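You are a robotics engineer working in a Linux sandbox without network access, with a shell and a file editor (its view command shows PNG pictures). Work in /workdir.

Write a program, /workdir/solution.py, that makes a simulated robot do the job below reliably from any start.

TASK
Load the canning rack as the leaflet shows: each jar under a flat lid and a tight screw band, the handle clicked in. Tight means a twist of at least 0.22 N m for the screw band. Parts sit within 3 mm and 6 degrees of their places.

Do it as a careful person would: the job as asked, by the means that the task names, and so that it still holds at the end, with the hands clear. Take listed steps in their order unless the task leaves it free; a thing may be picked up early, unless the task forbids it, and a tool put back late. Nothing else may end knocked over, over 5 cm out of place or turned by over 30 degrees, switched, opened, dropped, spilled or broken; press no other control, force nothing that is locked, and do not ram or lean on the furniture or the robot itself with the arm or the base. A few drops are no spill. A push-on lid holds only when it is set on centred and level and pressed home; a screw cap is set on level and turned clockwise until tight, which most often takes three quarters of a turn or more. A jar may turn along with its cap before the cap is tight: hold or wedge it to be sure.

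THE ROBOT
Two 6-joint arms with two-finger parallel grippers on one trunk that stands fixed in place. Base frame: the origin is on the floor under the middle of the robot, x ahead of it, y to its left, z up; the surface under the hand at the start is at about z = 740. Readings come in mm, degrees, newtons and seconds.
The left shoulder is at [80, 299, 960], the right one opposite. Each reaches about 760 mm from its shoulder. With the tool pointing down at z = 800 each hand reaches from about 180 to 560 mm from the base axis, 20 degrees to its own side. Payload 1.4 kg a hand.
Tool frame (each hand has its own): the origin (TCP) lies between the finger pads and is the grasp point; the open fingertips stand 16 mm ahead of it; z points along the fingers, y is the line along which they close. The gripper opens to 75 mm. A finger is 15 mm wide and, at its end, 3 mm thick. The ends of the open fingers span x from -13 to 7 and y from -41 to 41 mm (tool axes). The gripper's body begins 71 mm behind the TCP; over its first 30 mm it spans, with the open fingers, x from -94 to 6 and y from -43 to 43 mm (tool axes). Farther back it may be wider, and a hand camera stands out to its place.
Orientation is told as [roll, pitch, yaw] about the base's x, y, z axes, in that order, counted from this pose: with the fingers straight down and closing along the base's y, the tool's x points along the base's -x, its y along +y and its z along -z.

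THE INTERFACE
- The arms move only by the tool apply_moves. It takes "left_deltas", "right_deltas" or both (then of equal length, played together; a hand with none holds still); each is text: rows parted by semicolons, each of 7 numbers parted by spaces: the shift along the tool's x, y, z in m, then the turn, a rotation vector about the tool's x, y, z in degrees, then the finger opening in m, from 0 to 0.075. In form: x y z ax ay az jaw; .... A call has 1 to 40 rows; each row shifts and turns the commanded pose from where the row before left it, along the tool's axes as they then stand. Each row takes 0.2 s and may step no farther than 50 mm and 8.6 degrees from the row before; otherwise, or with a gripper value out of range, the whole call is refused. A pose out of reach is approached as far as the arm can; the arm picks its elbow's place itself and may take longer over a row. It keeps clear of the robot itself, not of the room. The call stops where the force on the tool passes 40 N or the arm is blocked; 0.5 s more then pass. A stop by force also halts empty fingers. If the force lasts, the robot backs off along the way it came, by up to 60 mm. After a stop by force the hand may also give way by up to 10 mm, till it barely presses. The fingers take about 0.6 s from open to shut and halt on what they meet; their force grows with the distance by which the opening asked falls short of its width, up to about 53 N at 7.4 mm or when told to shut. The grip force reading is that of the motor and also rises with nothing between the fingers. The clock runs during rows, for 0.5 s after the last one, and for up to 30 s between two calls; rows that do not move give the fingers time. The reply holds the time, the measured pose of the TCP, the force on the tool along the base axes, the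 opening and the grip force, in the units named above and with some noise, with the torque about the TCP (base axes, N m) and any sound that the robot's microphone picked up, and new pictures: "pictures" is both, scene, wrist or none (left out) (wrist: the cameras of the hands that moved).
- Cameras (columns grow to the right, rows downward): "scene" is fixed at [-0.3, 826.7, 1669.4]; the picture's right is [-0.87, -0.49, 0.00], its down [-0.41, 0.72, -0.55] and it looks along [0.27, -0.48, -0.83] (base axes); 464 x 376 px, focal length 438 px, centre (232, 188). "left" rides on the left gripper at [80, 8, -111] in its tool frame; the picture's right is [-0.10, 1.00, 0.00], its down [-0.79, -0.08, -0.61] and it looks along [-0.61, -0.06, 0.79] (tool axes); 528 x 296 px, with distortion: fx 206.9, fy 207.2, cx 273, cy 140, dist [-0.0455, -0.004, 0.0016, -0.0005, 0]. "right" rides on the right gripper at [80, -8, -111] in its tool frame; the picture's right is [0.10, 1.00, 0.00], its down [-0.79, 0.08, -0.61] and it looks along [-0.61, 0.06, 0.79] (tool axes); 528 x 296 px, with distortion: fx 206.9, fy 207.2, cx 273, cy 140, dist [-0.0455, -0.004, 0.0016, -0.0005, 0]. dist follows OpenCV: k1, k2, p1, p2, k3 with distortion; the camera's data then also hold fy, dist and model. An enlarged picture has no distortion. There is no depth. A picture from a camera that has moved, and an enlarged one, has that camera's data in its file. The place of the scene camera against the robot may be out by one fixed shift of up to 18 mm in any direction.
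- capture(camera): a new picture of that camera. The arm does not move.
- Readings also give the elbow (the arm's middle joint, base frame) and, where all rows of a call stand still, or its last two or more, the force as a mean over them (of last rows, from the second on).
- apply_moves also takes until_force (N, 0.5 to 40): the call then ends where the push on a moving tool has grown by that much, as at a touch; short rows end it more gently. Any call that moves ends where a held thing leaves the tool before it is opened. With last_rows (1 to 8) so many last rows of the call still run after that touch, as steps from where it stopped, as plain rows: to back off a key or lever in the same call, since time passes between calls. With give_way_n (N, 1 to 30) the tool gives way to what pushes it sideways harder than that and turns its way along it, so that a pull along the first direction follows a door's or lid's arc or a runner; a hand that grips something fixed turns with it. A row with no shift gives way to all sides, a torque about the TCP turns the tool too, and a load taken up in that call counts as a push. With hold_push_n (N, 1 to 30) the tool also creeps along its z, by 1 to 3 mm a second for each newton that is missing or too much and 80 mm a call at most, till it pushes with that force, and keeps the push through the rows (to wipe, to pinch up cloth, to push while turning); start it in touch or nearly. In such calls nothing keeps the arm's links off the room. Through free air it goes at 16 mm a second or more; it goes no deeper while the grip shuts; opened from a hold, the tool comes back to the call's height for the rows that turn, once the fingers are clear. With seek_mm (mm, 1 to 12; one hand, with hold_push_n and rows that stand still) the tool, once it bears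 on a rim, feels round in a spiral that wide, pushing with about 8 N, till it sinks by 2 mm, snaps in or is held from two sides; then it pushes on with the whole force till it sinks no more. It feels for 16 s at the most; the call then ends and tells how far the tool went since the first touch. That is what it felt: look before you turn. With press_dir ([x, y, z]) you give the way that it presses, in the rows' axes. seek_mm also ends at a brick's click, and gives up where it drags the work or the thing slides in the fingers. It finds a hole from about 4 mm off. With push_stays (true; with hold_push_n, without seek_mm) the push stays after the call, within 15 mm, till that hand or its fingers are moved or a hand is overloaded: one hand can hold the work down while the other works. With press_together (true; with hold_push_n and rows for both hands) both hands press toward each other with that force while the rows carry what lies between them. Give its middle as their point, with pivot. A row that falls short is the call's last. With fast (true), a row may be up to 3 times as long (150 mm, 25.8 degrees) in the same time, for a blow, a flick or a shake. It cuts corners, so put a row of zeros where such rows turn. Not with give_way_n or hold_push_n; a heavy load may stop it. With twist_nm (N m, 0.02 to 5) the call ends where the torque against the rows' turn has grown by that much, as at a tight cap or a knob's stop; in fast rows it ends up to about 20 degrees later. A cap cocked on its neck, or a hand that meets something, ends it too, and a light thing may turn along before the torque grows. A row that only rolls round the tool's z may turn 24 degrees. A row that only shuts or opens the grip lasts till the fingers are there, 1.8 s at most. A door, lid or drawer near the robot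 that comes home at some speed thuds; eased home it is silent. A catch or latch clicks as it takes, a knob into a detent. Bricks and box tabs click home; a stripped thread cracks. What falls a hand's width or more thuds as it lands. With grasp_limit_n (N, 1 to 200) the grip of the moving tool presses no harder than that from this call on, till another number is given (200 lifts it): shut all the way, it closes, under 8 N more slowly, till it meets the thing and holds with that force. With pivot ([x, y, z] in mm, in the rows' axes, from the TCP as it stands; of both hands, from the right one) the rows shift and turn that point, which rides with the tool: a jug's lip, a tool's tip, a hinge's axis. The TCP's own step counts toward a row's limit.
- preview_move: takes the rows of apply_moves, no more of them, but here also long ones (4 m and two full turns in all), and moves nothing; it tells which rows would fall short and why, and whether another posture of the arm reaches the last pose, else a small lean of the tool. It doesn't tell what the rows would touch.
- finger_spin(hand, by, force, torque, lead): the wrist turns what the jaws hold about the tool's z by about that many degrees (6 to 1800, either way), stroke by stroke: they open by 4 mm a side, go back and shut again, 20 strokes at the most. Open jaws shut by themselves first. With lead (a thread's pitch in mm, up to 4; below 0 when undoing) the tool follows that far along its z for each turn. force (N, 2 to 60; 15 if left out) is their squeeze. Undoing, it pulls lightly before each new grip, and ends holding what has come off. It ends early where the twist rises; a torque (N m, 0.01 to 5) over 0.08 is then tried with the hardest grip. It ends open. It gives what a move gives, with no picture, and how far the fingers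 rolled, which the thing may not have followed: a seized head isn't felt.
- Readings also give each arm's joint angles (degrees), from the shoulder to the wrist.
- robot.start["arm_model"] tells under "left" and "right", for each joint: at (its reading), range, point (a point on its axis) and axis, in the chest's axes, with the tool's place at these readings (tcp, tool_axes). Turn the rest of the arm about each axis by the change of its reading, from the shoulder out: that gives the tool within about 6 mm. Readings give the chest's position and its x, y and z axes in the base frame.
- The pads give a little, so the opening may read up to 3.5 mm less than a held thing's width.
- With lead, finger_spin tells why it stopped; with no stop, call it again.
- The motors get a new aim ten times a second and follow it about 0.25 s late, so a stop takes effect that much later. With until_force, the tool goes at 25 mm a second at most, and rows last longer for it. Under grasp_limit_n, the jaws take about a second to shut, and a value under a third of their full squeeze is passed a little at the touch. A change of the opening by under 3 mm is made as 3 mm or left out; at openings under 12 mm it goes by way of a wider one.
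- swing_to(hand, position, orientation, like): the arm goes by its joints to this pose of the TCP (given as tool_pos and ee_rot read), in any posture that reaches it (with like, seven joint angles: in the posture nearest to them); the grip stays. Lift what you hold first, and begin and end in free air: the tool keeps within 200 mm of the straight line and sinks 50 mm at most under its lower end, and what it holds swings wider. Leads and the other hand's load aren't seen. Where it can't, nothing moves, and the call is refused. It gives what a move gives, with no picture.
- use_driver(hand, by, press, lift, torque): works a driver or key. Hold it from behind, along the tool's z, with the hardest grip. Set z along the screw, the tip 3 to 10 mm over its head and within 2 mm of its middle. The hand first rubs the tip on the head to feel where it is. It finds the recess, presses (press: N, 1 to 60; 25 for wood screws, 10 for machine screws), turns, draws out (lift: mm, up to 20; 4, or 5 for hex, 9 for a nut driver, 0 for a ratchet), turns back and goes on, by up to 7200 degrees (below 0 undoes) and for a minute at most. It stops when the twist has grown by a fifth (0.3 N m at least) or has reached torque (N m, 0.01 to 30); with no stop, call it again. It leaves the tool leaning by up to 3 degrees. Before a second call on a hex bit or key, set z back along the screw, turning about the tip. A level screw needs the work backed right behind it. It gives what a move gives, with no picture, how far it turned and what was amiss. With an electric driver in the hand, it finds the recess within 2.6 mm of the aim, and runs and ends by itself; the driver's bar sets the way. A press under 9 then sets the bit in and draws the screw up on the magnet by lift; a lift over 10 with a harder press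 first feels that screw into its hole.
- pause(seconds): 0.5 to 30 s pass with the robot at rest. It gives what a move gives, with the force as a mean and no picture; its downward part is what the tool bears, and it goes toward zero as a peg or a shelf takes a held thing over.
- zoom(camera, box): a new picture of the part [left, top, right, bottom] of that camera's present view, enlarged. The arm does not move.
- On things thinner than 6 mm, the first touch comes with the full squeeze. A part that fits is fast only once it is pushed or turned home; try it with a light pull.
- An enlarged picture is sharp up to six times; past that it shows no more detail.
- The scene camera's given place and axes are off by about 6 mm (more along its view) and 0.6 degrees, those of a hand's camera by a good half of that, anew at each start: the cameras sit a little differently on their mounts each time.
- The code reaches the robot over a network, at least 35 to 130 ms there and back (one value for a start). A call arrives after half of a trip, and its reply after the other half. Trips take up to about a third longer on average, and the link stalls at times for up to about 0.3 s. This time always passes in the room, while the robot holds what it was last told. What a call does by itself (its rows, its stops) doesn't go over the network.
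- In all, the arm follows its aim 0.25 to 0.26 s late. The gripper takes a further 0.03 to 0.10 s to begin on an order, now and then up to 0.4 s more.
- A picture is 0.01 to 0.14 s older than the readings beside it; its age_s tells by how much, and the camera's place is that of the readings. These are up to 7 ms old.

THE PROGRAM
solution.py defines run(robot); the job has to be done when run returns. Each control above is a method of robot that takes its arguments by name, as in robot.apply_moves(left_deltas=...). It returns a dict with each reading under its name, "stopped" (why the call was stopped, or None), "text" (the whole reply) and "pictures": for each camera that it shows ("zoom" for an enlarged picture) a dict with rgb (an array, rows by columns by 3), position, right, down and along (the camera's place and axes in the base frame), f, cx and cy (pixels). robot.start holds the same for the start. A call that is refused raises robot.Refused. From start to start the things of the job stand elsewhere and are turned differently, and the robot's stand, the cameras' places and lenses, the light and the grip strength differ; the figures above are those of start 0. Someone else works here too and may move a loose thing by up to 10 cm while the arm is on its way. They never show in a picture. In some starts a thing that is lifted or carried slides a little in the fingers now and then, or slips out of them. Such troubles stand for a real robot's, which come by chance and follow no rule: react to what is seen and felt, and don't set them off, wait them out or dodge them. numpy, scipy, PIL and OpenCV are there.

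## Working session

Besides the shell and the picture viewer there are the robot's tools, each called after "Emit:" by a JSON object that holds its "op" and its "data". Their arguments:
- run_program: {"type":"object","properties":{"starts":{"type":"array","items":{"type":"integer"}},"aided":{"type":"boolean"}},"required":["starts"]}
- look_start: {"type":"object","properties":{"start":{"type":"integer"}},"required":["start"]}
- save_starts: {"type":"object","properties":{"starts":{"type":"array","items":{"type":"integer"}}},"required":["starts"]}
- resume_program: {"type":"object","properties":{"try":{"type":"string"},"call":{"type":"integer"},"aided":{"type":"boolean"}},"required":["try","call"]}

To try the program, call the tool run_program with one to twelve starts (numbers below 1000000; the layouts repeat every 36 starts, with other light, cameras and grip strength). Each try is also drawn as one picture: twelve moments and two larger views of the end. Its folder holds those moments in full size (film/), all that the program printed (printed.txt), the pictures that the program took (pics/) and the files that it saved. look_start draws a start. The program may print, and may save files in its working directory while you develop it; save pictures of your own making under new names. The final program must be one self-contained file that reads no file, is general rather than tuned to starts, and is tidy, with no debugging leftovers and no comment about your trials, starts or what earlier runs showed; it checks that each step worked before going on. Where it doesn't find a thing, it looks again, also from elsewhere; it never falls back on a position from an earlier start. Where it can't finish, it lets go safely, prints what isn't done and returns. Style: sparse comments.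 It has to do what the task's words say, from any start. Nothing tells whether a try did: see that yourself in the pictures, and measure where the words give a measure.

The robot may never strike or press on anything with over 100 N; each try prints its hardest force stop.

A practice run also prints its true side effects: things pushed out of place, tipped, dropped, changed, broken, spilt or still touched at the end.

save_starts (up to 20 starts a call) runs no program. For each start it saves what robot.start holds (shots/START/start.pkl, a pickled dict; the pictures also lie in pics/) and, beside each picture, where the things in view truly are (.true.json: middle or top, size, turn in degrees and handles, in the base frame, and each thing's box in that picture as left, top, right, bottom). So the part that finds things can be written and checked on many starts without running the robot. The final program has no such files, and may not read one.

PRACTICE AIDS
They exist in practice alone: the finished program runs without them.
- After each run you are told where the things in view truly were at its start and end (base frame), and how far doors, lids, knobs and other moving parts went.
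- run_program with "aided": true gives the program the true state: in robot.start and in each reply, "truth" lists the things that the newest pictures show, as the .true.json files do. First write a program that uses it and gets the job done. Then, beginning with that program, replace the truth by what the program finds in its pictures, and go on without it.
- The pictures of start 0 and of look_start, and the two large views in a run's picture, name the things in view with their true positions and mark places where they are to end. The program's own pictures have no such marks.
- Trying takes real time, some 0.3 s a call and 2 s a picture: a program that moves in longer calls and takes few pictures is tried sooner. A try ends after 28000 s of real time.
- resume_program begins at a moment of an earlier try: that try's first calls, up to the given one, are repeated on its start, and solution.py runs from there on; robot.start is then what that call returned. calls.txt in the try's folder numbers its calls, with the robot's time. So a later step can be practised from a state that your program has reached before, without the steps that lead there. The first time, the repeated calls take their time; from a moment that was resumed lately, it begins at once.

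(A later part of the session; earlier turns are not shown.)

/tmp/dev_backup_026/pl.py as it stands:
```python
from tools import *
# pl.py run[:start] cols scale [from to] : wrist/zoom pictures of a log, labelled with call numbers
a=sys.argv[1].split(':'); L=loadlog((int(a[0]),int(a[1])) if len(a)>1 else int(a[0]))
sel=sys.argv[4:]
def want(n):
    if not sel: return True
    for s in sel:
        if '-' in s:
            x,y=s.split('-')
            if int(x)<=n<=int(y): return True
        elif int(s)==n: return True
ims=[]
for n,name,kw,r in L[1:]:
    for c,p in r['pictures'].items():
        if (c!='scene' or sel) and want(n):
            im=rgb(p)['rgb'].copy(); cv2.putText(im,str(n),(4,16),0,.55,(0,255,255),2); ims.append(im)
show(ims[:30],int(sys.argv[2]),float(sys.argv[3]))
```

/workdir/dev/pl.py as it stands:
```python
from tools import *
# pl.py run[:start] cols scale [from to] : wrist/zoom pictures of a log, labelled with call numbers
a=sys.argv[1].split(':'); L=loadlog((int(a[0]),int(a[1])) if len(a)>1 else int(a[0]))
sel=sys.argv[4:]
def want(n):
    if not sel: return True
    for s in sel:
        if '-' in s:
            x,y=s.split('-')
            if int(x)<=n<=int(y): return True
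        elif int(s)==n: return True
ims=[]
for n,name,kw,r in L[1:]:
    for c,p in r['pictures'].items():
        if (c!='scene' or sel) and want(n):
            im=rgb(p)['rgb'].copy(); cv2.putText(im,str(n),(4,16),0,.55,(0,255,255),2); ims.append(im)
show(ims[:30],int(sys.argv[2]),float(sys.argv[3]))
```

Emit:
{"op": "run_program", "data": {"starts": [105,107,137,106,37,43,46,64,67,45,50,57]}}

```text
start 105: the program ran to its end; ended at 1486 s after 1036 calls; force stops 0; side effects: none; picture: runs/038_start105/film.png
truly, at the start (base frame, mm): canning rack middle [433.0, 284.0, 759.0], turned -177.0 degrees; filled jelly jar middle [365.0, 681.0, 787.0], turned -5.0 degrees; flat jar lid middle [367.0, 78.0, 770.0], turned 178.0 degrees; filled jelly jar middle [397.0, 593.0, 787.0], turned -103.0 degrees; flat jar lid middle [364.0, -12.0, 770.0], turned 178.0 degrees; filled jelly jar middle [361.0, 507.0, 787.0], turned -126.0 degrees; flat jar lid middle [362.0, -102.0, 770.0], turned 178.0 degrees; filled jelly jar middle [543.0, 733.0, 787.0], turned -98.0 degrees; flat jar lid middle [451.0, 75.0, 770.0], turned 178.0 degrees; filled jelly jar middle [494.0, 590.0, 787.0], turned -93.0 degrees; flat jar lid middle [448.0, -15.0, 770.0], turned 178.0 degrees; filled jelly jar middle [474.0, 508.0, 787.0], turned 67.0 degrees; flat jar lid middle [446.0, -105.0, 770.0], turned 178.0 degrees; screw band middle [495.0, 26.0, 757.0], turned 99.0 degrees; screw band middle [362.0, 26.0, 757.0], turned 100.0 degrees; screw band middle [506.0, -74.0, 757.0], turned -40.0 degrees
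truly, at the end (base frame, mm): canning rack middle [431.0, 283.0, 759.0], turned -177.0 degrees; filled jelly jar middle [469.0, 360.0, 784.0], turned 49.0 degrees; flat jar lid middle [346.0, 280.0, 821.0], turned -107.0 degrees; filled jelly jar middle [385.0, 356.0, 784.0], turned -27.0 degrees; flat jar lid middle [385.0, 357.0, 821.0], turned 11.0 degrees; filled jelly jar middle [347.0, 281.0, 784.0], turned -176.0 degrees; flat jar lid middle [477.0, 214.0, 821.0], turned -25.0 degrees; filled jelly jar middle [517.0, 289.0, 784.0], turned -31.0 degrees; flat jar lid middle [392.0, 208.0, 821.0], turned -57.0 degrees; filled jelly jar middle [477.0, 214.0, 784.0], turned -23.0 degrees; flat jar lid middle [469.0, 361.0, 821.0], turned -75.0 degrees; filled jelly jar middle [392.0, 209.0, 784.0], turned 136.0 degrees; flat jar lid middle [517.0, 290.0, 821.0], turned -39.0 degrees; screw band middle [477.0, 214.0, 818.0], turned -131.0 degrees; screw band middle [469.0, 360.0, 818.0], turned -104.0 degrees; screw band middle [517.0, 289.0, 818.0], turned 100.0 degrees

start 107: the program ran to its end; ended at 1490 s after 1037 calls; force stops 0; side effects: none; picture: runs/038_start107/film.png
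truly, at the start (base frame, mm): canning rack middle [518.0, 177.0, 759.0], turned -94.0 degrees; filled jelly jar middle [379.0, 628.0, 787.0], turned 125.0 degrees; flat jar lid middle [368.0, -20.0, 770.0], turned 180.0 degrees; filled jelly jar middle [383.0, 531.0, 787.0], turned -77.0 degrees; flat jar lid middle [368.0, -110.0, 770.0], turned 180.0 degrees; filled jelly jar middle [406.0, 412.0, 787.0], turned -83.0 degrees; flat jar lid middle [368.0, -200.0, 770.0], turned -180.0 degrees; filled jelly jar middle [570.0, 695.0, 768.0], turned 3.0 degrees; flat jar lid middle [452.0, -20.0, 770.0], turned 180.0 degrees; filled jelly jar middle [539.0, 498.0, 787.0], turned -120.0 degrees; flat jar lid middle [452.0, -110.0, 770.0], turned 180.0 degrees; filled jelly jar middle [536.0, 394.0, 787.0], turned -106.0 degrees; flat jar lid middle [452.0, -200.0, 770.0], turned 180.0 degrees; screw band middle [329.0, -22.0, 757.0], turned 26.0 degrees; screw band middle [509.0, -124.0, 757.0], turned 150.0 degrees; screw band middle [322.0, -197.0, 755.0], turned 149.0 degrees
truly, at the end (base frame, mm): canning rack middle [516.0, 178.0, 759.0], turned -94.0 degrees; filled jelly jar middle [510.0, 95.0, 784.0], turned 160.0 degrees; flat jar lid middle [440.0, 140.0, 821.0], turned -78.0 degrees; filled jelly jar middle [523.0, 264.0, 784.0], turned 135.0 degrees; flat jar lid middle [510.0, 95.0, 821.0], turned -44.0 degrees; filled jelly jar middle [441.0, 140.0, 784.0], turned -10.0 degrees; flat jar lid middle [587.0, 128.0, 821.0], turned 64.0 degrees; filled jelly jar middle [446.0, 224.0, 784.0], turned 24.0 degrees; flat jar lid middle [523.0, 263.0, 821.0], turned 105.0 degrees; filled jelly jar middle [587.0, 129.0, 784.0], turned 74.0 degrees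; flat jar lid middle [593.0, 213.0, 821.0], turned 34.0 degrees; filled jelly jar middle [593.0, 214.0, 784.0], turned 50.0 degrees; flat jar lid middle [446.0, 224.0, 821.0], turned -71.0 degrees; screw band middle [510.0, 95.0, 818.0], turned 133.0 degrees; screw band middle [587.0, 129.0, 818.0], turned 44.0 degrees; screw band middle [593.0, 214.0, 818.0], turned 26.0 degrees

start 137: the program ran to its end; ended at 1313 s after 907 calls; force stops 0; side effects: none; picture: runs/038_start137/film.png
truly, at the start (base frame, mm): canning rack middle [328.0, 250.0, 759.0], turned -87.0 degrees; filled jelly jar middle [272.0, 688.0, 787.0], turned -31.0 degrees; flat jar lid middle [200.0, 25.0, 770.0], turned -178.0 degrees; filled jelly jar middle [242.0, 586.0, 787.0], turned 85.0 degrees; flat jar lid middle [202.0, -65.0, 770.0], turned -178.0 degrees; filled jelly jar middle [189.0, 447.0, 787.0], turned 139.0 degrees; flat jar lid middle [205.0, -155.0, 770.0], turned -178.0 degrees; filled jelly jar middle [410.0, 639.0, 787.0], turned -100.0 degrees; flat jar lid middle [283.0, 27.0, 770.0], turned -178.0 degrees; filled jelly jar middle [340.0, 550.0, 787.0], turned 20.0 degrees; flat jar lid middle [286.0, -63.0, 770.0], turned -178.0 degrees; filled jelly jar middle [319.0, 457.0, 787.0], turned 81.0 degrees; flat jar lid middle [289.0, -153.0, 770.0], turned -178.0 degrees; screw band middle [365.0, -71.0, 757.0], turned 113.0 degrees; screw band middle [248.0, -157.0, 757.0], turned -26.0 degrees; screw band middle [373.0, -150.0, 757.0], turned -178.0 degrees
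truly, at the end (base frame, mm): canning rack middle [328.0, 250.0, 759.0], turned -87.0 degrees; filled jelly jar middle [400.0, 298.0, 784.0], turned 1.0 degrees; flat jar lid middle [334.0, 166.0, 821.0], turned -96.0 degrees; filled jelly jar middle [322.0, 336.0, 784.0], turned 140.0 degrees; flat jar lid middle [252.0, 290.0, 821.0], turned -47.0 degrees; filled jelly jar middle [253.0, 290.0, 784.0], turned 147.0 degrees; flat jar lid middle [256.0, 206.0, 821.0], turned -100.0 degrees; filled jelly jar middle [402.0, 213.0, 784.0], turned -53.0 degrees; flat jar lid middle [399.0, 298.0, 821.0], turned -34.0 degrees; filled jelly jar middle [334.0, 166.0, 784.0], turned 43.0 degrees; flat jar lid middle [402.0, 213.0, 821.0], turned -26.0 degrees; filled jelly jar middle [256.0, 205.0, 784.0], turned 124.0 degrees; flat jar lid middle [322.0, 337.0, 821.0], turned -1.0 degrees; screw band middle [322.0, 336.0, 818.0], turned -90.0 degrees; screw band middle [256.0, 205.0, 818.0], turned 28.0 degrees; screw band middle [334.0, 166.0, 818.0], turned -50.0 degrees

start 106: the program ran to its end; ended at 1252 s after 872 calls; force stops 0; side effects: none; picture: runs/038_start106/film.png
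truly, at the start (base frame, mm): canning rack middle [421.0, 159.0, 759.0], turned -90.0 degrees; filled jelly jar middle [310.0, 544.0, 787.0], turned 66.0 degrees; flat jar lid middle [318.0, -70.0, 770.0], turned 180.0 degrees; filled jelly jar middle [409.0, 492.0, 787.0], turned -39.0 degrees; flat jar lid middle [318.0, -160.0, 770.0], turned 180.0 degrees; filled jelly jar middle [340.0, 360.0, 787.0], turned -80.0 degrees; flat jar lid middle [318.0, -250.0, 770.0], turned 180.0 degrees; filled jelly jar middle [500.0, 582.0, 787.0], turned -92.0 degrees; flat jar lid middle [402.0, -70.0, 770.0], turned 180.0 degrees; filled jelly jar middle [504.0, 464.0, 787.0], turned -28.0 degrees; flat jar lid middle [402.0, -160.0, 770.0], turned 180.0 degrees; filled jelly jar middle [482.0, 339.0, 787.0], turned -17.0 degrees; flat jar lid middle [402.0, -250.0, 770.0], turned 180.0 degrees; screw band middle [497.0, -18.0, 757.0], turned -177.0 degrees; screw band middle [362.0, -248.0, 757.0], turned 47.0 degrees; screw band middle [478.0, -149.0, 757.0], turned -173.0 degrees
truly, at the end (base frame, mm): canning rack middle [421.0, 159.0, 759.0], turned -90.0 degrees; filled jelly jar middle [349.0, 116.0, 784.0], turned 111.0 degrees; flat jar lid middle [496.0, 201.0, 821.0], turned -52.0 degrees; filled jelly jar middle [420.0, 246.0, 784.0], turned 47.0 degrees; flat jar lid middle [497.0, 118.0, 821.0], turned -30.0 degrees; filled jelly jar middle [349.0, 203.0, 784.0], turned 9.0 degrees; flat jar lid middle [349.0, 116.0, 821.0], turned -28.0 degrees; filled jelly jar middle [497.0, 117.0, 784.0], turned -35.0 degrees; flat jar lid middle [419.0, 245.0, 821.0], turned -19.0 degrees; filled jelly jar middle [496.0, 201.0, 784.0], turned 26.0 degrees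; flat jar lid middle [349.0, 203.0, 821.0], turned -24.0 degrees; filled jelly jar middle [423.0, 76.0, 784.0], turned 124.0 degrees; flat jar lid middle [423.0, 75.0, 821.0], turned -7.0 degrees; screw band middle [349.0, 116.0, 818.0], turned -90.0 degrees; screw band middle [497.0, 117.0, 818.0], turned 159.0 degrees; screw band middle [496.0, 201.0, 818.0], turned -59.0 degrees

start 37: the program ran to its end; ended at 732 s after 537 calls; force stops 0; side effects: none; picture: runs/038_start37/film.png
truly, at the start (base frame, mm): canning rack middle [455.0, 254.0, 759.0], turned -99.0 degrees; filled jelly jar middle [301.0, 676.0, 787.0], turned 50.0 degrees; flat jar lid middle [318.0, 30.0, 770.0], turned -180.0 degrees; filled jelly jar middle [340.0, 550.0, 787.0], turned -130.0 degrees; flat jar lid middle [318.0, -60.0, 770.0], turned -180.0 degrees; filled jelly jar middle [340.0, 460.0, 787.0], turned -80.0 degrees; flat jar lid middle [318.0, -150.0, 770.0], turned -180.0 degrees; filled jelly jar middle [483.0, 743.0, 767.0], turned 178.0 degrees; flat jar lid middle [402.0, 30.0, 770.0], turned 180.0 degrees; filled jelly jar middle [430.0, 602.0, 787.0], turned 75.0 degrees; flat jar lid middle [402.0, -60.0, 770.0], turned 180.0 degrees; filled jelly jar middle [440.0, 460.0, 787.0], turned 70.0 degrees; flat jar lid middle [402.0, -150.0, 770.0], turned 180.0 degrees; screw band middle [609.0, 38.0, 757.0], turned 146.0 degrees; screw band middle [500.0, 51.0, 757.0], turned -27.0 degrees; screw band middle [488.0, -166.0, 757.0], turned -33.0 degrees
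truly, at the end (base frame, mm): canning rack middle [455.0, 254.0, 759.0], turned -99.0 degrees; filled jelly jar middle [521.0, 200.0, 784.0], turned -22.0 degrees; flat jar lid middle [375.0, 223.0, 821.0], turned -146.0 degrees; filled jelly jar middle [441.0, 170.0, 784.0], turned 170.0 degrees; flat jar lid middle [441.0, 171.0, 821.0], turned -144.0 degrees; filled jelly jar middle [387.0, 308.0, 784.0], turned -109.0 degrees; flat jar lid middle [521.0, 200.0, 821.0], turned -132.0 degrees; filled jelly jar middle [375.0, 223.0, 784.0], turned 31.0 degrees; flat jar lid middle [387.0, 308.0, 821.0], turned -141.0 degrees; filled jelly jar middle [534.0, 286.0, 784.0], turned 35.0 degrees; flat jar lid middle [469.0, 337.0, 821.0], turned -128.0 degrees; filled jelly jar middle [469.0, 337.0, 784.0], turned 52.0 degrees; flat jar lid middle [534.0, 287.0, 821.0], turned -126.0 degrees; screw band middle [609.0, 38.0, 757.0], turned 146.0 degrees; screw band middle [500.0, 51.0, 757.0], turned -27.0 degrees; screw band middle [526.0, 296.0, 823.0], turned -24.0 degrees
Not done, as the band does not show on its jar. Still left: 6 bands to screw tight, the handle to click in.

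start 43: the program ran to its end; ended at 1221 s after 829 calls; force stops 0; side effects: none; picture: runs/038_start43/film.png
truly, at the start (base frame, mm): canning rack middle [531.0, 248.0, 759.0], turned 7.0 degrees; filled jelly jar middle [340.0, 646.0, 787.0], turned 35.0 degrees; flat jar lid middle [368.0, 30.0, 770.0], turned 180.0 degrees; filled jelly jar middle [354.0, 547.0, 787.0], turned 80.0 degrees; flat jar lid middle [368.0, -60.0, 770.0], turned 180.0 degrees; filled jelly jar middle [578.0, 674.0, 787.0], turned -116.0 degrees; flat jar lid middle [368.0, -150.0, 770.0], turned 180.0 degrees; filled jelly jar middle [440.0, 683.0, 787.0], turned -59.0 degrees; flat jar lid middle [452.0, 30.0, 770.0], turned 180.0 degrees; filled jelly jar middle [394.0, 451.0, 787.0], turned -154.0 degrees; flat jar lid middle [452.0, -60.0, 770.0], turned 180.0 degrees; filled jelly jar middle [484.0, 537.0, 787.0], turned -119.0 degrees; flat jar lid middle [452.0, -150.0, 770.0], turned 180.0 degrees; screw band middle [546.0, 13.0, 757.0], turned 80.0 degrees; screw band middle [551.0, -107.0, 757.0], turned 7.0 degrees; screw band middle [458.0, -98.0, 757.0], turned 31.0 degrees
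truly, at the end (base frame, mm): canning rack middle [530.0, 248.0, 759.0], turned 7.0 degrees; filled jelly jar middle [498.0, 171.0, 784.0], turned 80.0 degrees; flat jar lid middle [445.0, 240.0, 821.0], turned -44.0 degrees; filled jelly jar middle [481.0, 318.0, 784.0], turned 131.0 degrees; flat jar lid middle [480.0, 318.0, 821.0], turned -40.0 degrees; filled jelly jar middle [617.0, 257.0, 784.0], turned -36.0 degrees; flat jar lid middle [583.0, 180.0, 821.0], turned 68.0 degrees; filled jelly jar middle [583.0, 179.0, 784.0], turned 90.0 degrees; flat jar lid middle [499.0, 171.0, 821.0], turned -51.0 degrees; filled jelly jar middle [445.0, 240.0, 784.0], turned -83.0 degrees; flat jar lid middle [565.0, 327.0, 821.0], turned 72.0 degrees; filled jelly jar middle [565.0, 327.0, 784.0], turned 29.0 degrees; flat jar lid middle [616.0, 257.0, 821.0], turned 1.0 degrees; screw band middle [565.0, 327.0, 818.0], turned -78.0 degrees; screw band middle [617.0, 257.0, 818.0], turned 156.0 degrees; screw band middle [498.0, 171.0, 818.0], turned 178.0 degrees

start 46: the program ran to its end; ended at 1143 s after 778 calls; force stops 0; side effects: none; picture: runs/038_start46/film.png
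truly, at the start (base frame, mm): canning rack middle [452.0, 184.0, 759.0], turned 7.0 degrees; filled jelly jar middle [247.0, 592.0, 787.0], turned -50.0 degrees; flat jar lid middle [268.0, -20.0, 770.0], turned 180.0 degrees; filled jelly jar middle [464.0, 596.0, 787.0], turned -87.0 degrees; flat jar lid middle [268.0, -110.0, 770.0], turned 180.0 degrees; filled jelly jar middle [282.0, 399.0, 787.0], turned -79.0 degrees; flat jar lid middle [268.0, -200.0, 770.0], turned 180.0 degrees; filled jelly jar middle [377.0, 686.0, 767.0], turned -174.0 degrees; flat jar lid middle [352.0, -20.0, 770.0], turned 180.0 degrees; filled jelly jar middle [412.0, 500.0, 787.0], turned 7.0 degrees; flat jar lid middle [352.0, -110.0, 770.0], turned 180.0 degrees; filled jelly jar middle [382.0, 401.0, 787.0], turned 71.0 degrees; flat jar lid middle [352.0, -200.0, 770.0], turned 180.0 degrees; screw band middle [410.0, -12.0, 757.0], turned 37.0 degrees; screw band middle [436.0, -110.0, 757.0], turned 180.0 degrees; screw band middle [436.0, -200.0, 757.0], turned 180.0 degrees
truly, at the end (base frame, mm): canning rack middle [452.0, 184.0, 759.0], turned 7.0 degrees; filled jelly jar middle [485.0, 264.0, 784.0], turned 3.0 degrees; flat jar lid middle [398.0, 252.0, 821.0], turned -21.0 degrees; filled jelly jar middle [537.0, 193.0, 784.0], turned -28.0 degrees; flat jar lid middle [485.0, 264.0, 821.0], turned -7.0 degrees; filled jelly jar middle [398.0, 252.0, 784.0], turned 0.0 degrees; flat jar lid middle [366.0, 174.0, 821.0], turned -26.0 degrees; filled jelly jar middle [367.0, 175.0, 784.0], turned 75.0 degrees; flat jar lid middle [419.0, 106.0, 821.0], turned -80.0 degrees; filled jelly jar middle [505.0, 116.0, 784.0], turned 68.0 degrees; flat jar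 lid middle [505.0, 115.0, 821.0], turned -36.0 degrees; filled jelly jar middle [419.0, 106.0, 784.0], turned 136.0 degrees; flat jar lid middle [537.0, 193.0, 821.0], turned -26.0 degrees; screw band middle [419.0, 106.0, 818.0], turned 154.0 degrees; screw band middle [485.0, 264.0, 818.0], turned -29.0 degrees; screw band middle [505.0, 116.0, 818.0], turned -41.0 degrees

start 64: the program ran to its end; ended at 1278 s after 849 calls; force stops 0; side effects: none; picture: runs/038_start64/film.png
truly, at the start (base frame, mm): canning rack middle [447.0, 197.0, 759.0], turned -91.0 degrees; filled jelly jar middle [379.0, 553.0, 787.0], turned -76.0 degrees; flat jar lid middle [267.0, -19.0, 770.0], turned -180.0 degrees; filled jelly jar middle [263.0, 615.0, 787.0], turned -35.0 degrees; flat jar lid middle [267.0, -109.0, 770.0], turned -180.0 degrees; filled jelly jar middle [248.0, 396.0, 787.0], turned 173.0 degrees; flat jar lid middle [268.0, -199.0, 770.0], turned -180.0 degrees; filled jelly jar middle [375.0, 697.0, 767.0], turned 4.0 degrees; flat jar lid middle [351.0, -19.0, 770.0], turned -180.0 degrees; filled jelly jar middle [464.0, 518.0, 787.0], turned -118.0 degrees; flat jar lid middle [351.0, -109.0, 770.0], turned -180.0 degrees; filled jelly jar middle [391.0, 412.0, 787.0], turned 69.0 degrees; flat jar lid middle [352.0, -199.0, 770.0], turned -180.0 degrees; screw band middle [452.0, 8.0, 757.0], turned 60.0 degrees; screw band middle [260.0, -69.0, 757.0], turned -60.0 degrees; screw band middle [436.0, -198.0, 757.0], turned -180.0 degrees
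truly, at the end (base frame, mm): canning rack middle [447.0, 198.0, 759.0], turned -91.0 degrees; filled jelly jar middle [521.0, 241.0, 784.0], turned -11.0 degrees; flat jar lid middle [372.0, 158.0, 821.0], turned -9.0 degrees; filled jelly jar middle [448.0, 114.0, 784.0], turned 10.0 degrees; flat jar lid middle [448.0, 114.0, 821.0], turned -31.0 degrees; filled jelly jar middle [374.0, 243.0, 784.0], turned -142.0 degrees; flat jar lid middle [375.0, 243.0, 821.0], turned -45.0 degrees; filled jelly jar middle [372.0, 157.0, 784.0], turned -130.0 degrees; flat jar lid middle [448.0, 284.0, 821.0], turned -27.0 degrees; filled jelly jar middle [521.0, 155.0, 784.0], turned -57.0 degrees; flat jar lid middle [521.0, 241.0, 821.0], turned -26.0 degrees; filled jelly jar middle [448.0, 284.0, 784.0], turned 158.0 degrees; flat jar lid middle [522.0, 156.0, 821.0], turned -32.0 degrees; screw band middle [448.0, 114.0, 818.0], turned 177.0 degrees; screw band middle [448.0, 284.0, 818.0], turned 103.0 degrees; screw band middle [521.0, 155.0, 818.0], turned -46.0 degrees

start 67: the program ran to its end; ended at 1397 s after 954 calls; force stops 0; side effects: none; picture: runs/038_start67/film.png
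truly, at the start (base frame, mm): canning rack middle [411.0, 341.0, 759.0], turned 172.0 degrees; filled jelly jar middle [287.0, 757.0, 787.0], turned -35.0 degrees; flat jar lid middle [318.0, 130.0, 770.0], turned 180.0 degrees; filled jelly jar middle [313.0, 669.0, 787.0], turned 83.0 degrees; flat jar lid middle [318.0, 40.0, 770.0], turned 180.0 degrees; filled jelly jar middle [401.0, 567.0, 787.0], turned 149.0 degrees; flat jar lid middle [318.0, -50.0, 770.0], turned 180.0 degrees; filled jelly jar middle [526.0, 764.0, 787.0], turned -29.0 degrees; flat jar lid middle [402.0, 130.0, 770.0], turned 180.0 degrees; filled jelly jar middle [404.0, 764.0, 787.0], turned 52.0 degrees; flat jar lid middle [402.0, 40.0, 770.0], turned 180.0 degrees; filled jelly jar middle [485.0, 565.0, 787.0], turned -4.0 degrees; flat jar lid middle [402.0, -50.0, 770.0], turned 180.0 degrees; screw band middle [466.0, 112.0, 757.0], turned -53.0 degrees; screw band middle [363.0, 36.0, 757.0], turned -43.0 degrees; screw band middle [475.0, -28.0, 757.0], turned -26.0 degrees
truly, at the end (base frame, mm): canning rack middle [410.0, 340.0, 759.0], turned 172.0 degrees; filled jelly jar middle [442.0, 263.0, 784.0], turned 86.0 degrees; flat jar lid middle [326.0, 353.0, 821.0], turned -31.0 degrees; filled jelly jar middle [357.0, 274.0, 784.0], turned 142.0 degrees; flat jar lid middle [357.0, 274.0, 821.0], turned -54.0 degrees; filled jelly jar middle [325.0, 353.0, 784.0], turned -133.0 degrees; flat jar lid middle [464.0, 406.0, 821.0], turned -11.0 degrees; filled jelly jar middle [495.0, 327.0, 784.0], turned 29.0 degrees; flat jar lid middle [377.0, 419.0, 821.0], turned -19.0 degrees; filled jelly jar middle [463.0, 406.0, 784.0], turned 115.0 degrees; flat jar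 lid middle [442.0, 263.0, 821.0], turned 7.0 degrees; filled jelly jar middle [376.0, 420.0, 784.0], turned 130.0 degrees; flat jar lid middle [494.0, 327.0, 821.0], turned -32.0 degrees; screw band middle [442.0, 263.0, 818.0], turned 148.0 degrees; screw band middle [376.0, 420.0, 818.0], turned 110.0 degrees; screw band middle [463.0, 406.0, 818.0], turned 121.0 degrees

start 45: the program ran to its end; ended at 1060 s after 709 calls; force stops 0; side effects: none; picture: runs/038_start45/film.png
truly, at the start (base frame, mm): canning rack middle [435.0, 257.0, 759.0], turned 88.0 degrees; filled jelly jar middle [362.0, 687.0, 787.0], turned -71.0 degrees; flat jar lid middle [312.0, 36.0, 770.0], turned 176.0 degrees; filled jelly jar middle [324.0, 588.0, 787.0], turned 58.0 degrees; flat jar lid middle [306.0, -54.0, 770.0], turned 176.0 degrees; filled jelly jar middle [327.0, 456.0, 787.0], turned 58.0 degrees; flat jar lid middle [301.0, -144.0, 770.0], turned 176.0 degrees; filled jelly jar middle [514.0, 659.0, 787.0], turned 54.0 degrees; flat jar lid middle [396.0, 30.0, 770.0], turned 176.0 degrees; filled jelly jar middle [506.0, 549.0, 787.0], turned 19.0 degrees; flat jar lid middle [390.0, -60.0, 770.0], turned 176.0 degrees; filled jelly jar middle [440.0, 460.0, 787.0], turned 70.0 degrees; flat jar lid middle [384.0, -149.0, 770.0], turned 176.0 degrees; screw band middle [480.0, 25.0, 757.0], turned 176.0 degrees; screw band middle [474.0, -65.0, 757.0], turned 176.0 degrees; screw band middle [342.0, -145.0, 757.0], turned 173.0 degrees
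truly, at the end (base frame, mm): canning rack middle [434.0, 257.0, 759.0], turned 88.0 degrees; filled jelly jar middle [432.0, 173.0, 784.0], turned -29.0 degrees; filled jelly jar middle [361.0, 217.0, 784.0], turned 119.0 degrees; flat jar lid middle [436.0, 344.0, 821.0], turned 0.0 degrees; filled jelly jar middle [360.0, 303.0, 784.0], turned 149.0 degrees; flat jar lid middle [510.0, 296.0, 821.0], turned -63.0 degrees; filled jelly jar middle [507.0, 212.0, 784.0], turned 122.0 degrees; filled jelly jar middle [510.0, 295.0, 784.0], turned 95.0 degrees; flat jar lid middle [432.0, 173.0, 821.0], turned -43.0 degrees; filled jelly jar middle [437.0, 344.0, 784.0], turned 176.0 degrees; flat jar lid middle [507.0, 212.0, 821.0], turned -41.0 degrees; screw band middle [432.0, 173.0, 818.0], turned -56.0 degrees; screw band middle [437.0, 344.0, 818.0], turned -36.0 degrees; screw band middle [510.0, 295.0, 818.0], turned -58.0 degrees; screw band middle [507.0, 212.0, 818.0], turned -47.0 degrees; screw band middle [360.0, 303.0, 818.0], turned 0.0 degrees

start 50: the program ran to its end; ended at 927 s after 885 calls; force stops 0; side effects: none; picture: runs/038_start50/film.png
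truly, at the start (base frame, mm): canning rack middle [382.0, 178.0, 759.0], turned -93.0 degrees; filled jelly jar middle [288.0, 614.0, 787.0], turned -51.0 degrees; flat jar lid middle [268.0, -20.0, 770.0], turned 180.0 degrees; filled jelly jar middle [278.0, 508.0, 787.0], turned -130.0 degrees; flat jar lid middle [268.0, -110.0, 770.0], turned 180.0 degrees; filled jelly jar middle [243.0, 395.0, 787.0], turned 38.0 degrees; flat jar lid middle [268.0, -200.0, 770.0], turned 180.0 degrees; filled jelly jar middle [391.0, 641.0, 787.0], turned -180.0 degrees; flat jar lid middle [352.0, -20.0, 770.0], turned 180.0 degrees; filled jelly jar middle [433.0, 527.0, 787.0], turned 55.0 degrees; flat jar lid middle [352.0, -110.0, 770.0], turned 180.0 degrees; filled jelly jar middle [344.0, 411.0, 787.0], turned 69.0 degrees; flat jar lid middle [352.0, -200.0, 770.0], turned 180.0 degrees; screw band middle [436.0, -20.0, 757.0], turned 180.0 degrees; screw band middle [436.0, -110.0, 757.0], turned 180.0 degrees; screw band middle [400.0, -187.0, 757.0], turned -117.0 degrees
truly, at the end (base frame, mm): canning rack middle [382.0, 178.0, 759.0], turned -93.0 degrees; filled jelly jar middle [379.0, 92.0, 784.0], turned -153.0 degrees; flat jar lid middle [308.0, 139.0, 821.0], turned -140.0 degrees; filled jelly jar middle [308.0, 139.0, 784.0], turned 153.0 degrees; flat jar lid middle [380.0, 93.0, 821.0], turned -150.0 degrees; filled jelly jar middle [313.0, 224.0, 784.0], turned 9.0 degrees; flat jar lid middle [313.0, 223.0, 821.0], turned -85.0 degrees; filled jelly jar middle [455.0, 131.0, 784.0], turned 114.0 degrees; flat jar lid middle [388.0, 262.0, 821.0], turned -139.0 degrees; filled jelly jar middle [460.0, 216.0, 784.0], turned 12.0 degrees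; flat jar lid middle [459.0, 216.0, 821.0], turned -137.0 degrees; filled jelly jar middle [389.0, 262.0, 784.0], turned 41.0 degrees; flat jar lid middle [489.0, 114.0, 763.0], turned -137.0 degrees; screw band middle [436.0, -20.0, 757.0], turned 180.0 degrees; screw band middle [436.0, -110.0, 757.0], turned 180.0 degrees; screw band middle [392.0, 155.0, 767.0], turned -116.0 degrees
Not done, as no lid is to be seen. Still left: 1 lids to set on, 6 bands to screw tight, the handle to click in.

start 57: the program ran to its end; ended at 1241 s after 872 calls; force stops 0; side effects: none; picture: runs/038_start57/film.png
truly, at the start (base frame, mm): canning rack middle [488.0, 188.0, 759.0], turned -171.0 degrees; filled jelly jar middle [428.0, 623.0, 787.0], turned -58.0 degrees; flat jar lid middle [347.0, -30.0, 770.0], turned -178.0 degrees; filled jelly jar middle [415.0, 505.0, 787.0], turned -130.0 degrees; flat jar lid middle [350.0, -120.0, 770.0], turned -178.0 degrees; filled jelly jar middle [364.0, 398.0, 787.0], turned -166.0 degrees; flat jar lid middle [353.0, -210.0, 770.0], turned -178.0 degrees; filled jelly jar middle [595.0, 603.0, 787.0], turned 134.0 degrees; flat jar lid middle [431.0, -27.0, 770.0], turned -178.0 degrees; filled jelly jar middle [515.0, 505.0, 787.0], turned 20.0 degrees; flat jar lid middle [434.0, -117.0, 770.0], turned -178.0 degrees; filled jelly jar middle [515.0, 415.0, 787.0], turned 70.0 degrees; flat jar lid middle [437.0, -207.0, 770.0], turned -178.0 degrees; screw band middle [515.0, -24.0, 757.0], turned -178.0 degrees; screw band middle [499.0, -101.0, 757.0], turned 156.0 degrees; screw band middle [390.0, -29.0, 757.0], turned 121.0 degrees
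truly, at the end (base frame, mm): canning rack middle [488.0, 188.0, 759.0], turned -171.0 degrees; filled jelly jar middle [521.0, 267.0, 784.0], turned 16.0 degrees; flat jar lid middle [434.0, 254.0, 821.0], turned 25.0 degrees; filled jelly jar middle [435.0, 255.0, 784.0], turned 27.0 degrees; flat jar lid middle [521.0, 267.0, 821.0], turned -11.0 degrees; filled jelly jar middle [403.0, 177.0, 784.0], turned -90.0 degrees; flat jar lid middle [573.0, 200.0, 821.0], turned -25.0 degrees; filled jelly jar middle [573.0, 200.0, 784.0], turned -165.0 degrees; flat jar lid middle [457.0, 111.0, 821.0], turned -71.0 degrees; filled jelly jar middle [543.0, 121.0, 784.0], turned -162.0 degrees; flat jar lid middle [543.0, 121.0, 821.0], turned 60.0 degrees; filled jelly jar middle [458.0, 111.0, 784.0], turned 140.0 degrees; flat jar lid middle [403.0, 177.0, 821.0], turned -66.0 degrees; screw band middle [521.0, 267.0, 818.0], turned -34.0 degrees; screw band middle [543.0, 121.0, 818.0], turned 32.0 degrees; screw band middle [458.0, 111.0, 818.0], turned -131.0 degrees
```

```bash
cd /workdir; for r in runs/038_start*; do echo "${r:9}: $(grep -c ' hook ' $r/notes.txt) hooks, $(grep -c ' land ' $r/notes.txt) lands, $(grep -c pinch $r/notes.txt) pinch; $(grep TROUBLE $r/notes.txt | cut -d' ' -f1,4- | tr '\n' ';' | cut -c1-330)"; done; for s in 37 50; do echo; grep -v travel runs/038_start$s/notes.txt | grep -B24 -A22 -m1 TROUBLE | cut -c1-150; done
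```

```text
start105: 8 hooks, 1 lands, 2 pinch; 
start106: 6 hooks, 1 lands, 0 pinch; 657 the band sits askew in the fingers;
start107: 6 hooks, 1 lands, 0 pinch; 
start137: 6 hooks, 6 lands, 0 pinch; 155 the left arm stopped: stopped in row 4 (left hand): the held thing left the tool; the commanded pose is now the measured one;760 the band sits askew in the fingers;
start37: 2 hooks, 0 lands, 0 pinch; 407 the band does not show on its jar;425 the band does not show on its jar;443 the band does not show on its jar;461 the band does not show on its jar;479 the band does not show on its jar;497 the band does not show on its jar;515 the band does not show on its jar;533 the band does not show on its jar;
start43: 6 hooks, 1 lands, 1 pinch; 
start45: 6 hooks, 1 lands, 0 pinch; 
start46: 6 hooks, 1 lands, 1 pinch; 
start50: 1 hooks, 0 lands, 0 pinch; 363 the band does not show on its jar;437 no lid is to be seen;511 no lid is to be seen;585 no lid is to be seen;659 no lid is to be seen;733 no lid is to be seen;807 no lid is to be seen;881 no lid is to be seen;
start57: 6 hooks, 1 lands, 0 pinch; 
start64: 7 hooks, 1 lands, 0 pinch; 177 the fingers missed the jar;
start67: 6 hooks, 1 lands, 0 pinch; 844 no band could be brought within reach;

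   identify lid [535.2 287.0 822.7] [-2.4 5.1 0.1] share 0.97/0.5 lean [0.14 -0.61 0.00]
374 476s target lid [-2.3 4.8 0.1] 0.62 None
380 484s hook 0.00 64.67 [-0.8 -1.8 0.3] 88.67
381 486s   drawn [-0.75 -0.87 -0.12]
382 487s   drawn [-7.9 0.6 -1.8]
383 488s   level [-11.7 0.3 -4.3]
384 490s   wiggled [-12.2 0.6 -4.3]
385 490s hold [-3.0 0.1 9.8] [-12.3 5.7 21.4] 0.61 [-8.9 -3.3 -0.0]
385 490s   depth 4.34 0.73 
387 493s   lifted 30 [3.7 0.2 0.2] 
391 498s == 0 (4 3 3 3 3 3)
391 498s strokes 10 190.00
   identify band [535.4 267.4 848.2] [-2.2 -14.4 17.3] share 0.52/0.85 lean [3.1 -0.6 -0.1]
398 511s track 7 [-0.93 1.20 0.14] 746.66
   identify band [529.8 291.6 828.2] [-6.8 8.4 -0.5] share 0.50/0.5854247837559448 lean [21.7 -5.1 -0.7]
   identify lid [536.6 287.0 823.1] [-0.0 3.8 0.3] share 0.70/0.5 lean [0.53 -1.14 0.00]
   identify jar [549.3 295.2 811.6] [12.7 12.0 -9.1] share 0.33/0.85 lean [-0.00 0.00 0.00]
   identify band [535.4 293.8 815.6] [-1.2 10.5 -13.0] share 0.48/0.85 lean [-8.0 -18.8 0.4]
   identify lid [536.8 287.3 823.1] [0.2 4.0 0.2] share 0.76/0.85 lean [0.48 0.50 0.00]
   identify jar [537.7 293.4 826.7] [1.1 10.1 6.0] share 0.31/0.85 lean [0.00 -0.00 0.00]
   identify band [526.8 297.8 828.2] [-9.7 14.6 -0.4] share 0.80/0.68 lean [-8.6 -9.5 1.3]
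   identify lid [538.3 286.4 796.5] [1.7 3.1 -26.3] share 0.78/0.85 lean [-3.6 -3.8 0.7]
   identify jar [536.7 288.2 816.1] [0.2 4.9 -4.6] share 0.61/0.85 lean [-0.00 -0.00 0.00]
407 524s review 0 4 (3 4)
407 524s TROUBLE the band does not show on its jar
409 527s == 0 (4 3 3 3 3 3)
409 527s strokes 10 190.00
   identify band [536.3 271.8 840.2] [-0.3 -11.5 9.1] share 0.46/0.85 lean [-1.8 -10.1 0.5]
416 540s track 7 [-0.50 -0.16 -0.10] 746.67
   identify band [532.4 292.7 824.6] [-3.7 9.7 -4.1] share 0.51/0.5793929115152906 lean [17.6 -7.1 -1.0]
   identify lid [537.0 287.4 821.9] [0.8 4.4 -0.9] share 0.71/0.5 lean [-1.27 -0.72 0.21]
   identify jar [545.2 295.5 816.3] [9.0 12.5 -4.4] share 0.38/0.85 lean [-0.00 -0.00 0.00]
   identify band [535.0 293.2 815.8] [-1.1 10.3 -12.9] share 0.50/0.85 lean [-7.5 -19.6 0.5]
   identify lid [536.5 286.8 823.3] [0.4 3.8 0.4] share 0.75/0.85 lean [0.57 -0.04 0.07]
   identify jar [537.3 292.9 826.9] [1.2 9.9 6.2] share 0.32/0.85 lean [0.00 -0.00 0.00]
   identify band [526.3 298.0 829.2] [-9.9 15.1 0.5] share 0.82/0.68 lean [-7.1 -9.2 -1.5]
   identify lid [537.9 286.2 796.5] [1.8 3.3 -26.4] share 0.82/0.85 lean [-3.9 -3.6 0.7]
   identify jar [536.5 288.0 815.9] [0.3 5.0 -4.7] share 0.62/0.85 lean [-0.00 -0.00 0.00]
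425 553s review 0 4 (3 4)
425 553s TROUBLE the band does not show on its jar
427 556s == 0 (4 3 3 3 3 3)
427 556s strokes 10 190.00
   identify band [534.8 267.5 848.3] [-1.3 -15.4 17.1] share 0.53/0.85 lean [2.6 -0.6 -0.1]
434 569s track 7 [0.13 -0.07 0.03] 746.87
   identify band [530.9 291.5 827.9] [-5.4 8.6 -1.0] share 0.48/0.5741554422252161 lean [21.2 -6.1 -0.9]
   identify lid [537.3 286.9 823.1] [1.1 4.0 0.0] share 0.71/0.5 lean [0.41 -1.24 0.00]
   identify jar [536.2 295.7 828.1] [-0.1 12.8 7.3] share 0.38/0.85 lean [-0.00 -0.00 0.00]

328 402s width 54.00
332 407s hold [-3.8 0.0 6.2] [-2.7 -0.0 5.4] 0.96 [0.24 0.39 -0.00]
   identify lid [453.0 130.4 822.5] [0.17 -0.71 -0.51] share 0.97/0.5 lean [-0.16 -0.35 0.00]
332 407s target lid [-0.07 -0.58 -0.25] 0.38 None
338 415s hook 0.00 29.81 [-0.9 -0.5 -2.6] 100.28
339 416s   drawn [-3.4 0.3 -3.6]
340 418s   level [-7.0 0.9 -5.4]
341 418s hold [-3.1 -0.1 5.9] [-2.7 -0.1 5.2] 0.98 [-2.0 -4.6 -0.0]
341 418s   depth 5.11 5.05 
343 420s   lifted 16 [3.0 1.0 0.1] 
347 425s == 5 (3 3 3 3 3 4)
347 425s strokes 5 190.00
   identify band [452.8 127.4 820.1] [-0.1 -3.7 -11.2] share 0.60/0.85 lean [0.37 0.20 0.00]
354 436s track 9 [-0.39 0.02 0.10] 747.52
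   identify band [455.3 128.9 821.3] [2.8 -2.3 -8.2] share 0.76/0.85 lean [2.8 6.1 0.9]
   identify lid [442.5 133.7 836.9] [-10.1 2.4 13.2] share 0.67/0.85 lean [13.2 -19.8 0.2]
   identify jar [456.7 128.4 821.2] [4.1 -2.9 -0.3] share 1.00/0.5 lean [-0.00 0.00 0.00]
   identify band [454.0 129.2 821.1] [1.4 -2.0 -8.4] share 0.71/0.85 lean [-2.4 6.6 -0.8]
   identify lid [441.0 126.7 834.5] [-11.5 -4.6 10.8] share 0.72/0.85 lean [-13.0 -15.4 -0.5]
   identify jar [455.5 129.7 820.7] [3.0 -1.5 -0.9] share 0.98/0.5 lean [-0.00 0.00 0.00]
   identify band [454.8 130.9 819.6] [2.2 -0.4 -9.9] share 0.75/0.85 lean [5.6 1.9 -0.3]
   identify lid [449.7 144.2 835.3] [-2.9 12.9 11.5] share 0.72/0.85 lean [-21.7 11.7 -1.6]
   identify jar [455.3 129.7 820.5] [2.7 -1.5 -1.1] share 1.00/0.5 lean [0.00 -0.00 0.00]
363 449s review 5 4 (1 1 1)
363 449s TROUBLE the band does not show on its jar
365 452s == 5 (3 3 3 3 3 1)
368 454s scan ()
371 457s scan ()
374 460s scan ()
377 463s scan ()
380 467s scan ()
383 470s scan ()
386 474s scan ()
387 474s scan ()
388 474s scan ()
391 476s scan ()
392 476s scan ()
393 476s scan ()
396 479s scan ()
397 479s scan ()
398 479s scan ()
401 482s scan ()
402 482s scan ()
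403 482s scan ()
406 486s scan ()
407 486s scan ()
408 486s scan ()
```

```bash
cd /workdir/dev; python3 pl.py 38:50 3 1.0 332-360; cp sheet.png sheet1.png; python3 pl.py 38:37 3 1.0 355-404;  grep -v travel ../runs/038_start37/notes.txt | grep -B40 -m1 "374 476s target" | tail -19 | cut -c1-130; grep -h -A1 "  lifted" ../runs/03[2-8]_start*/notes.txt | grep lifted; grep -c lifted ../runs/03[2-8]_start*/notes.txt | grep -v ":0"
```

```text
343 440s pick left band [487.7 -169.5 767.4] (42.53 -62.33 46)
349 448s at [0.11 0.28 0.48] 57.74
350 449s width 53.00
354 455s hold [-3.6 -0.0 9.4] [-3.5 -0.0 10.5] 0.89 [10.9 16.3 -0.2]
357 458s hold [-3.0 0.0 9.8] [-3.6 0.0 10.7] 0.77 [0.64 -0.46 -0.00]
   identify lid [537.2 284.3 822.7] [-0.4 2.5 0.1] share 0.96/0.5 lean [0.16 -0.59 0.00]
357 458s target lid [-0.3 2.1 0.1] 0.61 None
362 465s hook 0.00 64.67 [1.0 0.4 3.5] 88.78
363 466s   drawn [-1.8 0.5 1.2]
364 468s   drawn [-4.0 1.0 1.4]
365 469s   drawn [-4.2 0.7 1.5]
366 470s   level [-0.6 0.4 5.8]
367 472s   wiggled [0.7 -0.2 5.6]
368 472s hold [-3.0 0.1 9.8] [-12.1 6.5 20.5] 0.64 [-9.0 -4.0 -0.0]
368 472s   depth -5.60 2.53 
371 474s hold [-3.0 0.1 9.8] [4.3 4.0 -4.9] 0.59 [-3.2 -4.6 -0.1]
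374 476s hold [-3.0 0.1 9.8] [-20.8 7.3 34.3] 0.74 [-6.8 -5.1 -0.1]
   identify lid [535.2 287.0 822.7] [-2.4 5.1 0.1] share 0.97/0.5 lean [0.14 -0.61 0.00]
374 476s target lid [-2.3 4.8 0.1] 0.62 None
401 500s   lifted 17 [4.5 0.3 1.0] 
539 779s   lifted 0 [3.6 0.3 0.7] 
385 477s   lifted 30 [4.6 0.4 1.0] 
613 814s   lifted 6 [4.1 0.2 0.2] 
542 746s   lifted 16 [4.5 0.3 1.0] 
458 610s   lifted 0 [4.2 0.2 0.2] 
387 493s   lifted 30 [3.7 0.2 0.2] 
648 936s   lifted 0 [3.5 0.4 0.5] 
343 420s   lifted 16 [3.0 1.0 0.1] 
766 1147s   lifted 0 [3.8 0.2 0.4] 
../runs/034_start54/notes.txt:1
../runs/034_start65/notes.txt:1
../runs/034_start74/notes.txt:1
../runs/035_start101/notes.txt:1
../runs/035_start42/notes.txt:1
../runs/035_start88/notes.txt:1
../runs/038_start37/notes.txt:1
../runs/038_start43/notes.txt:1
../runs/038_start50/notes.txt:1
../runs/038_start64/notes.txt:1
```

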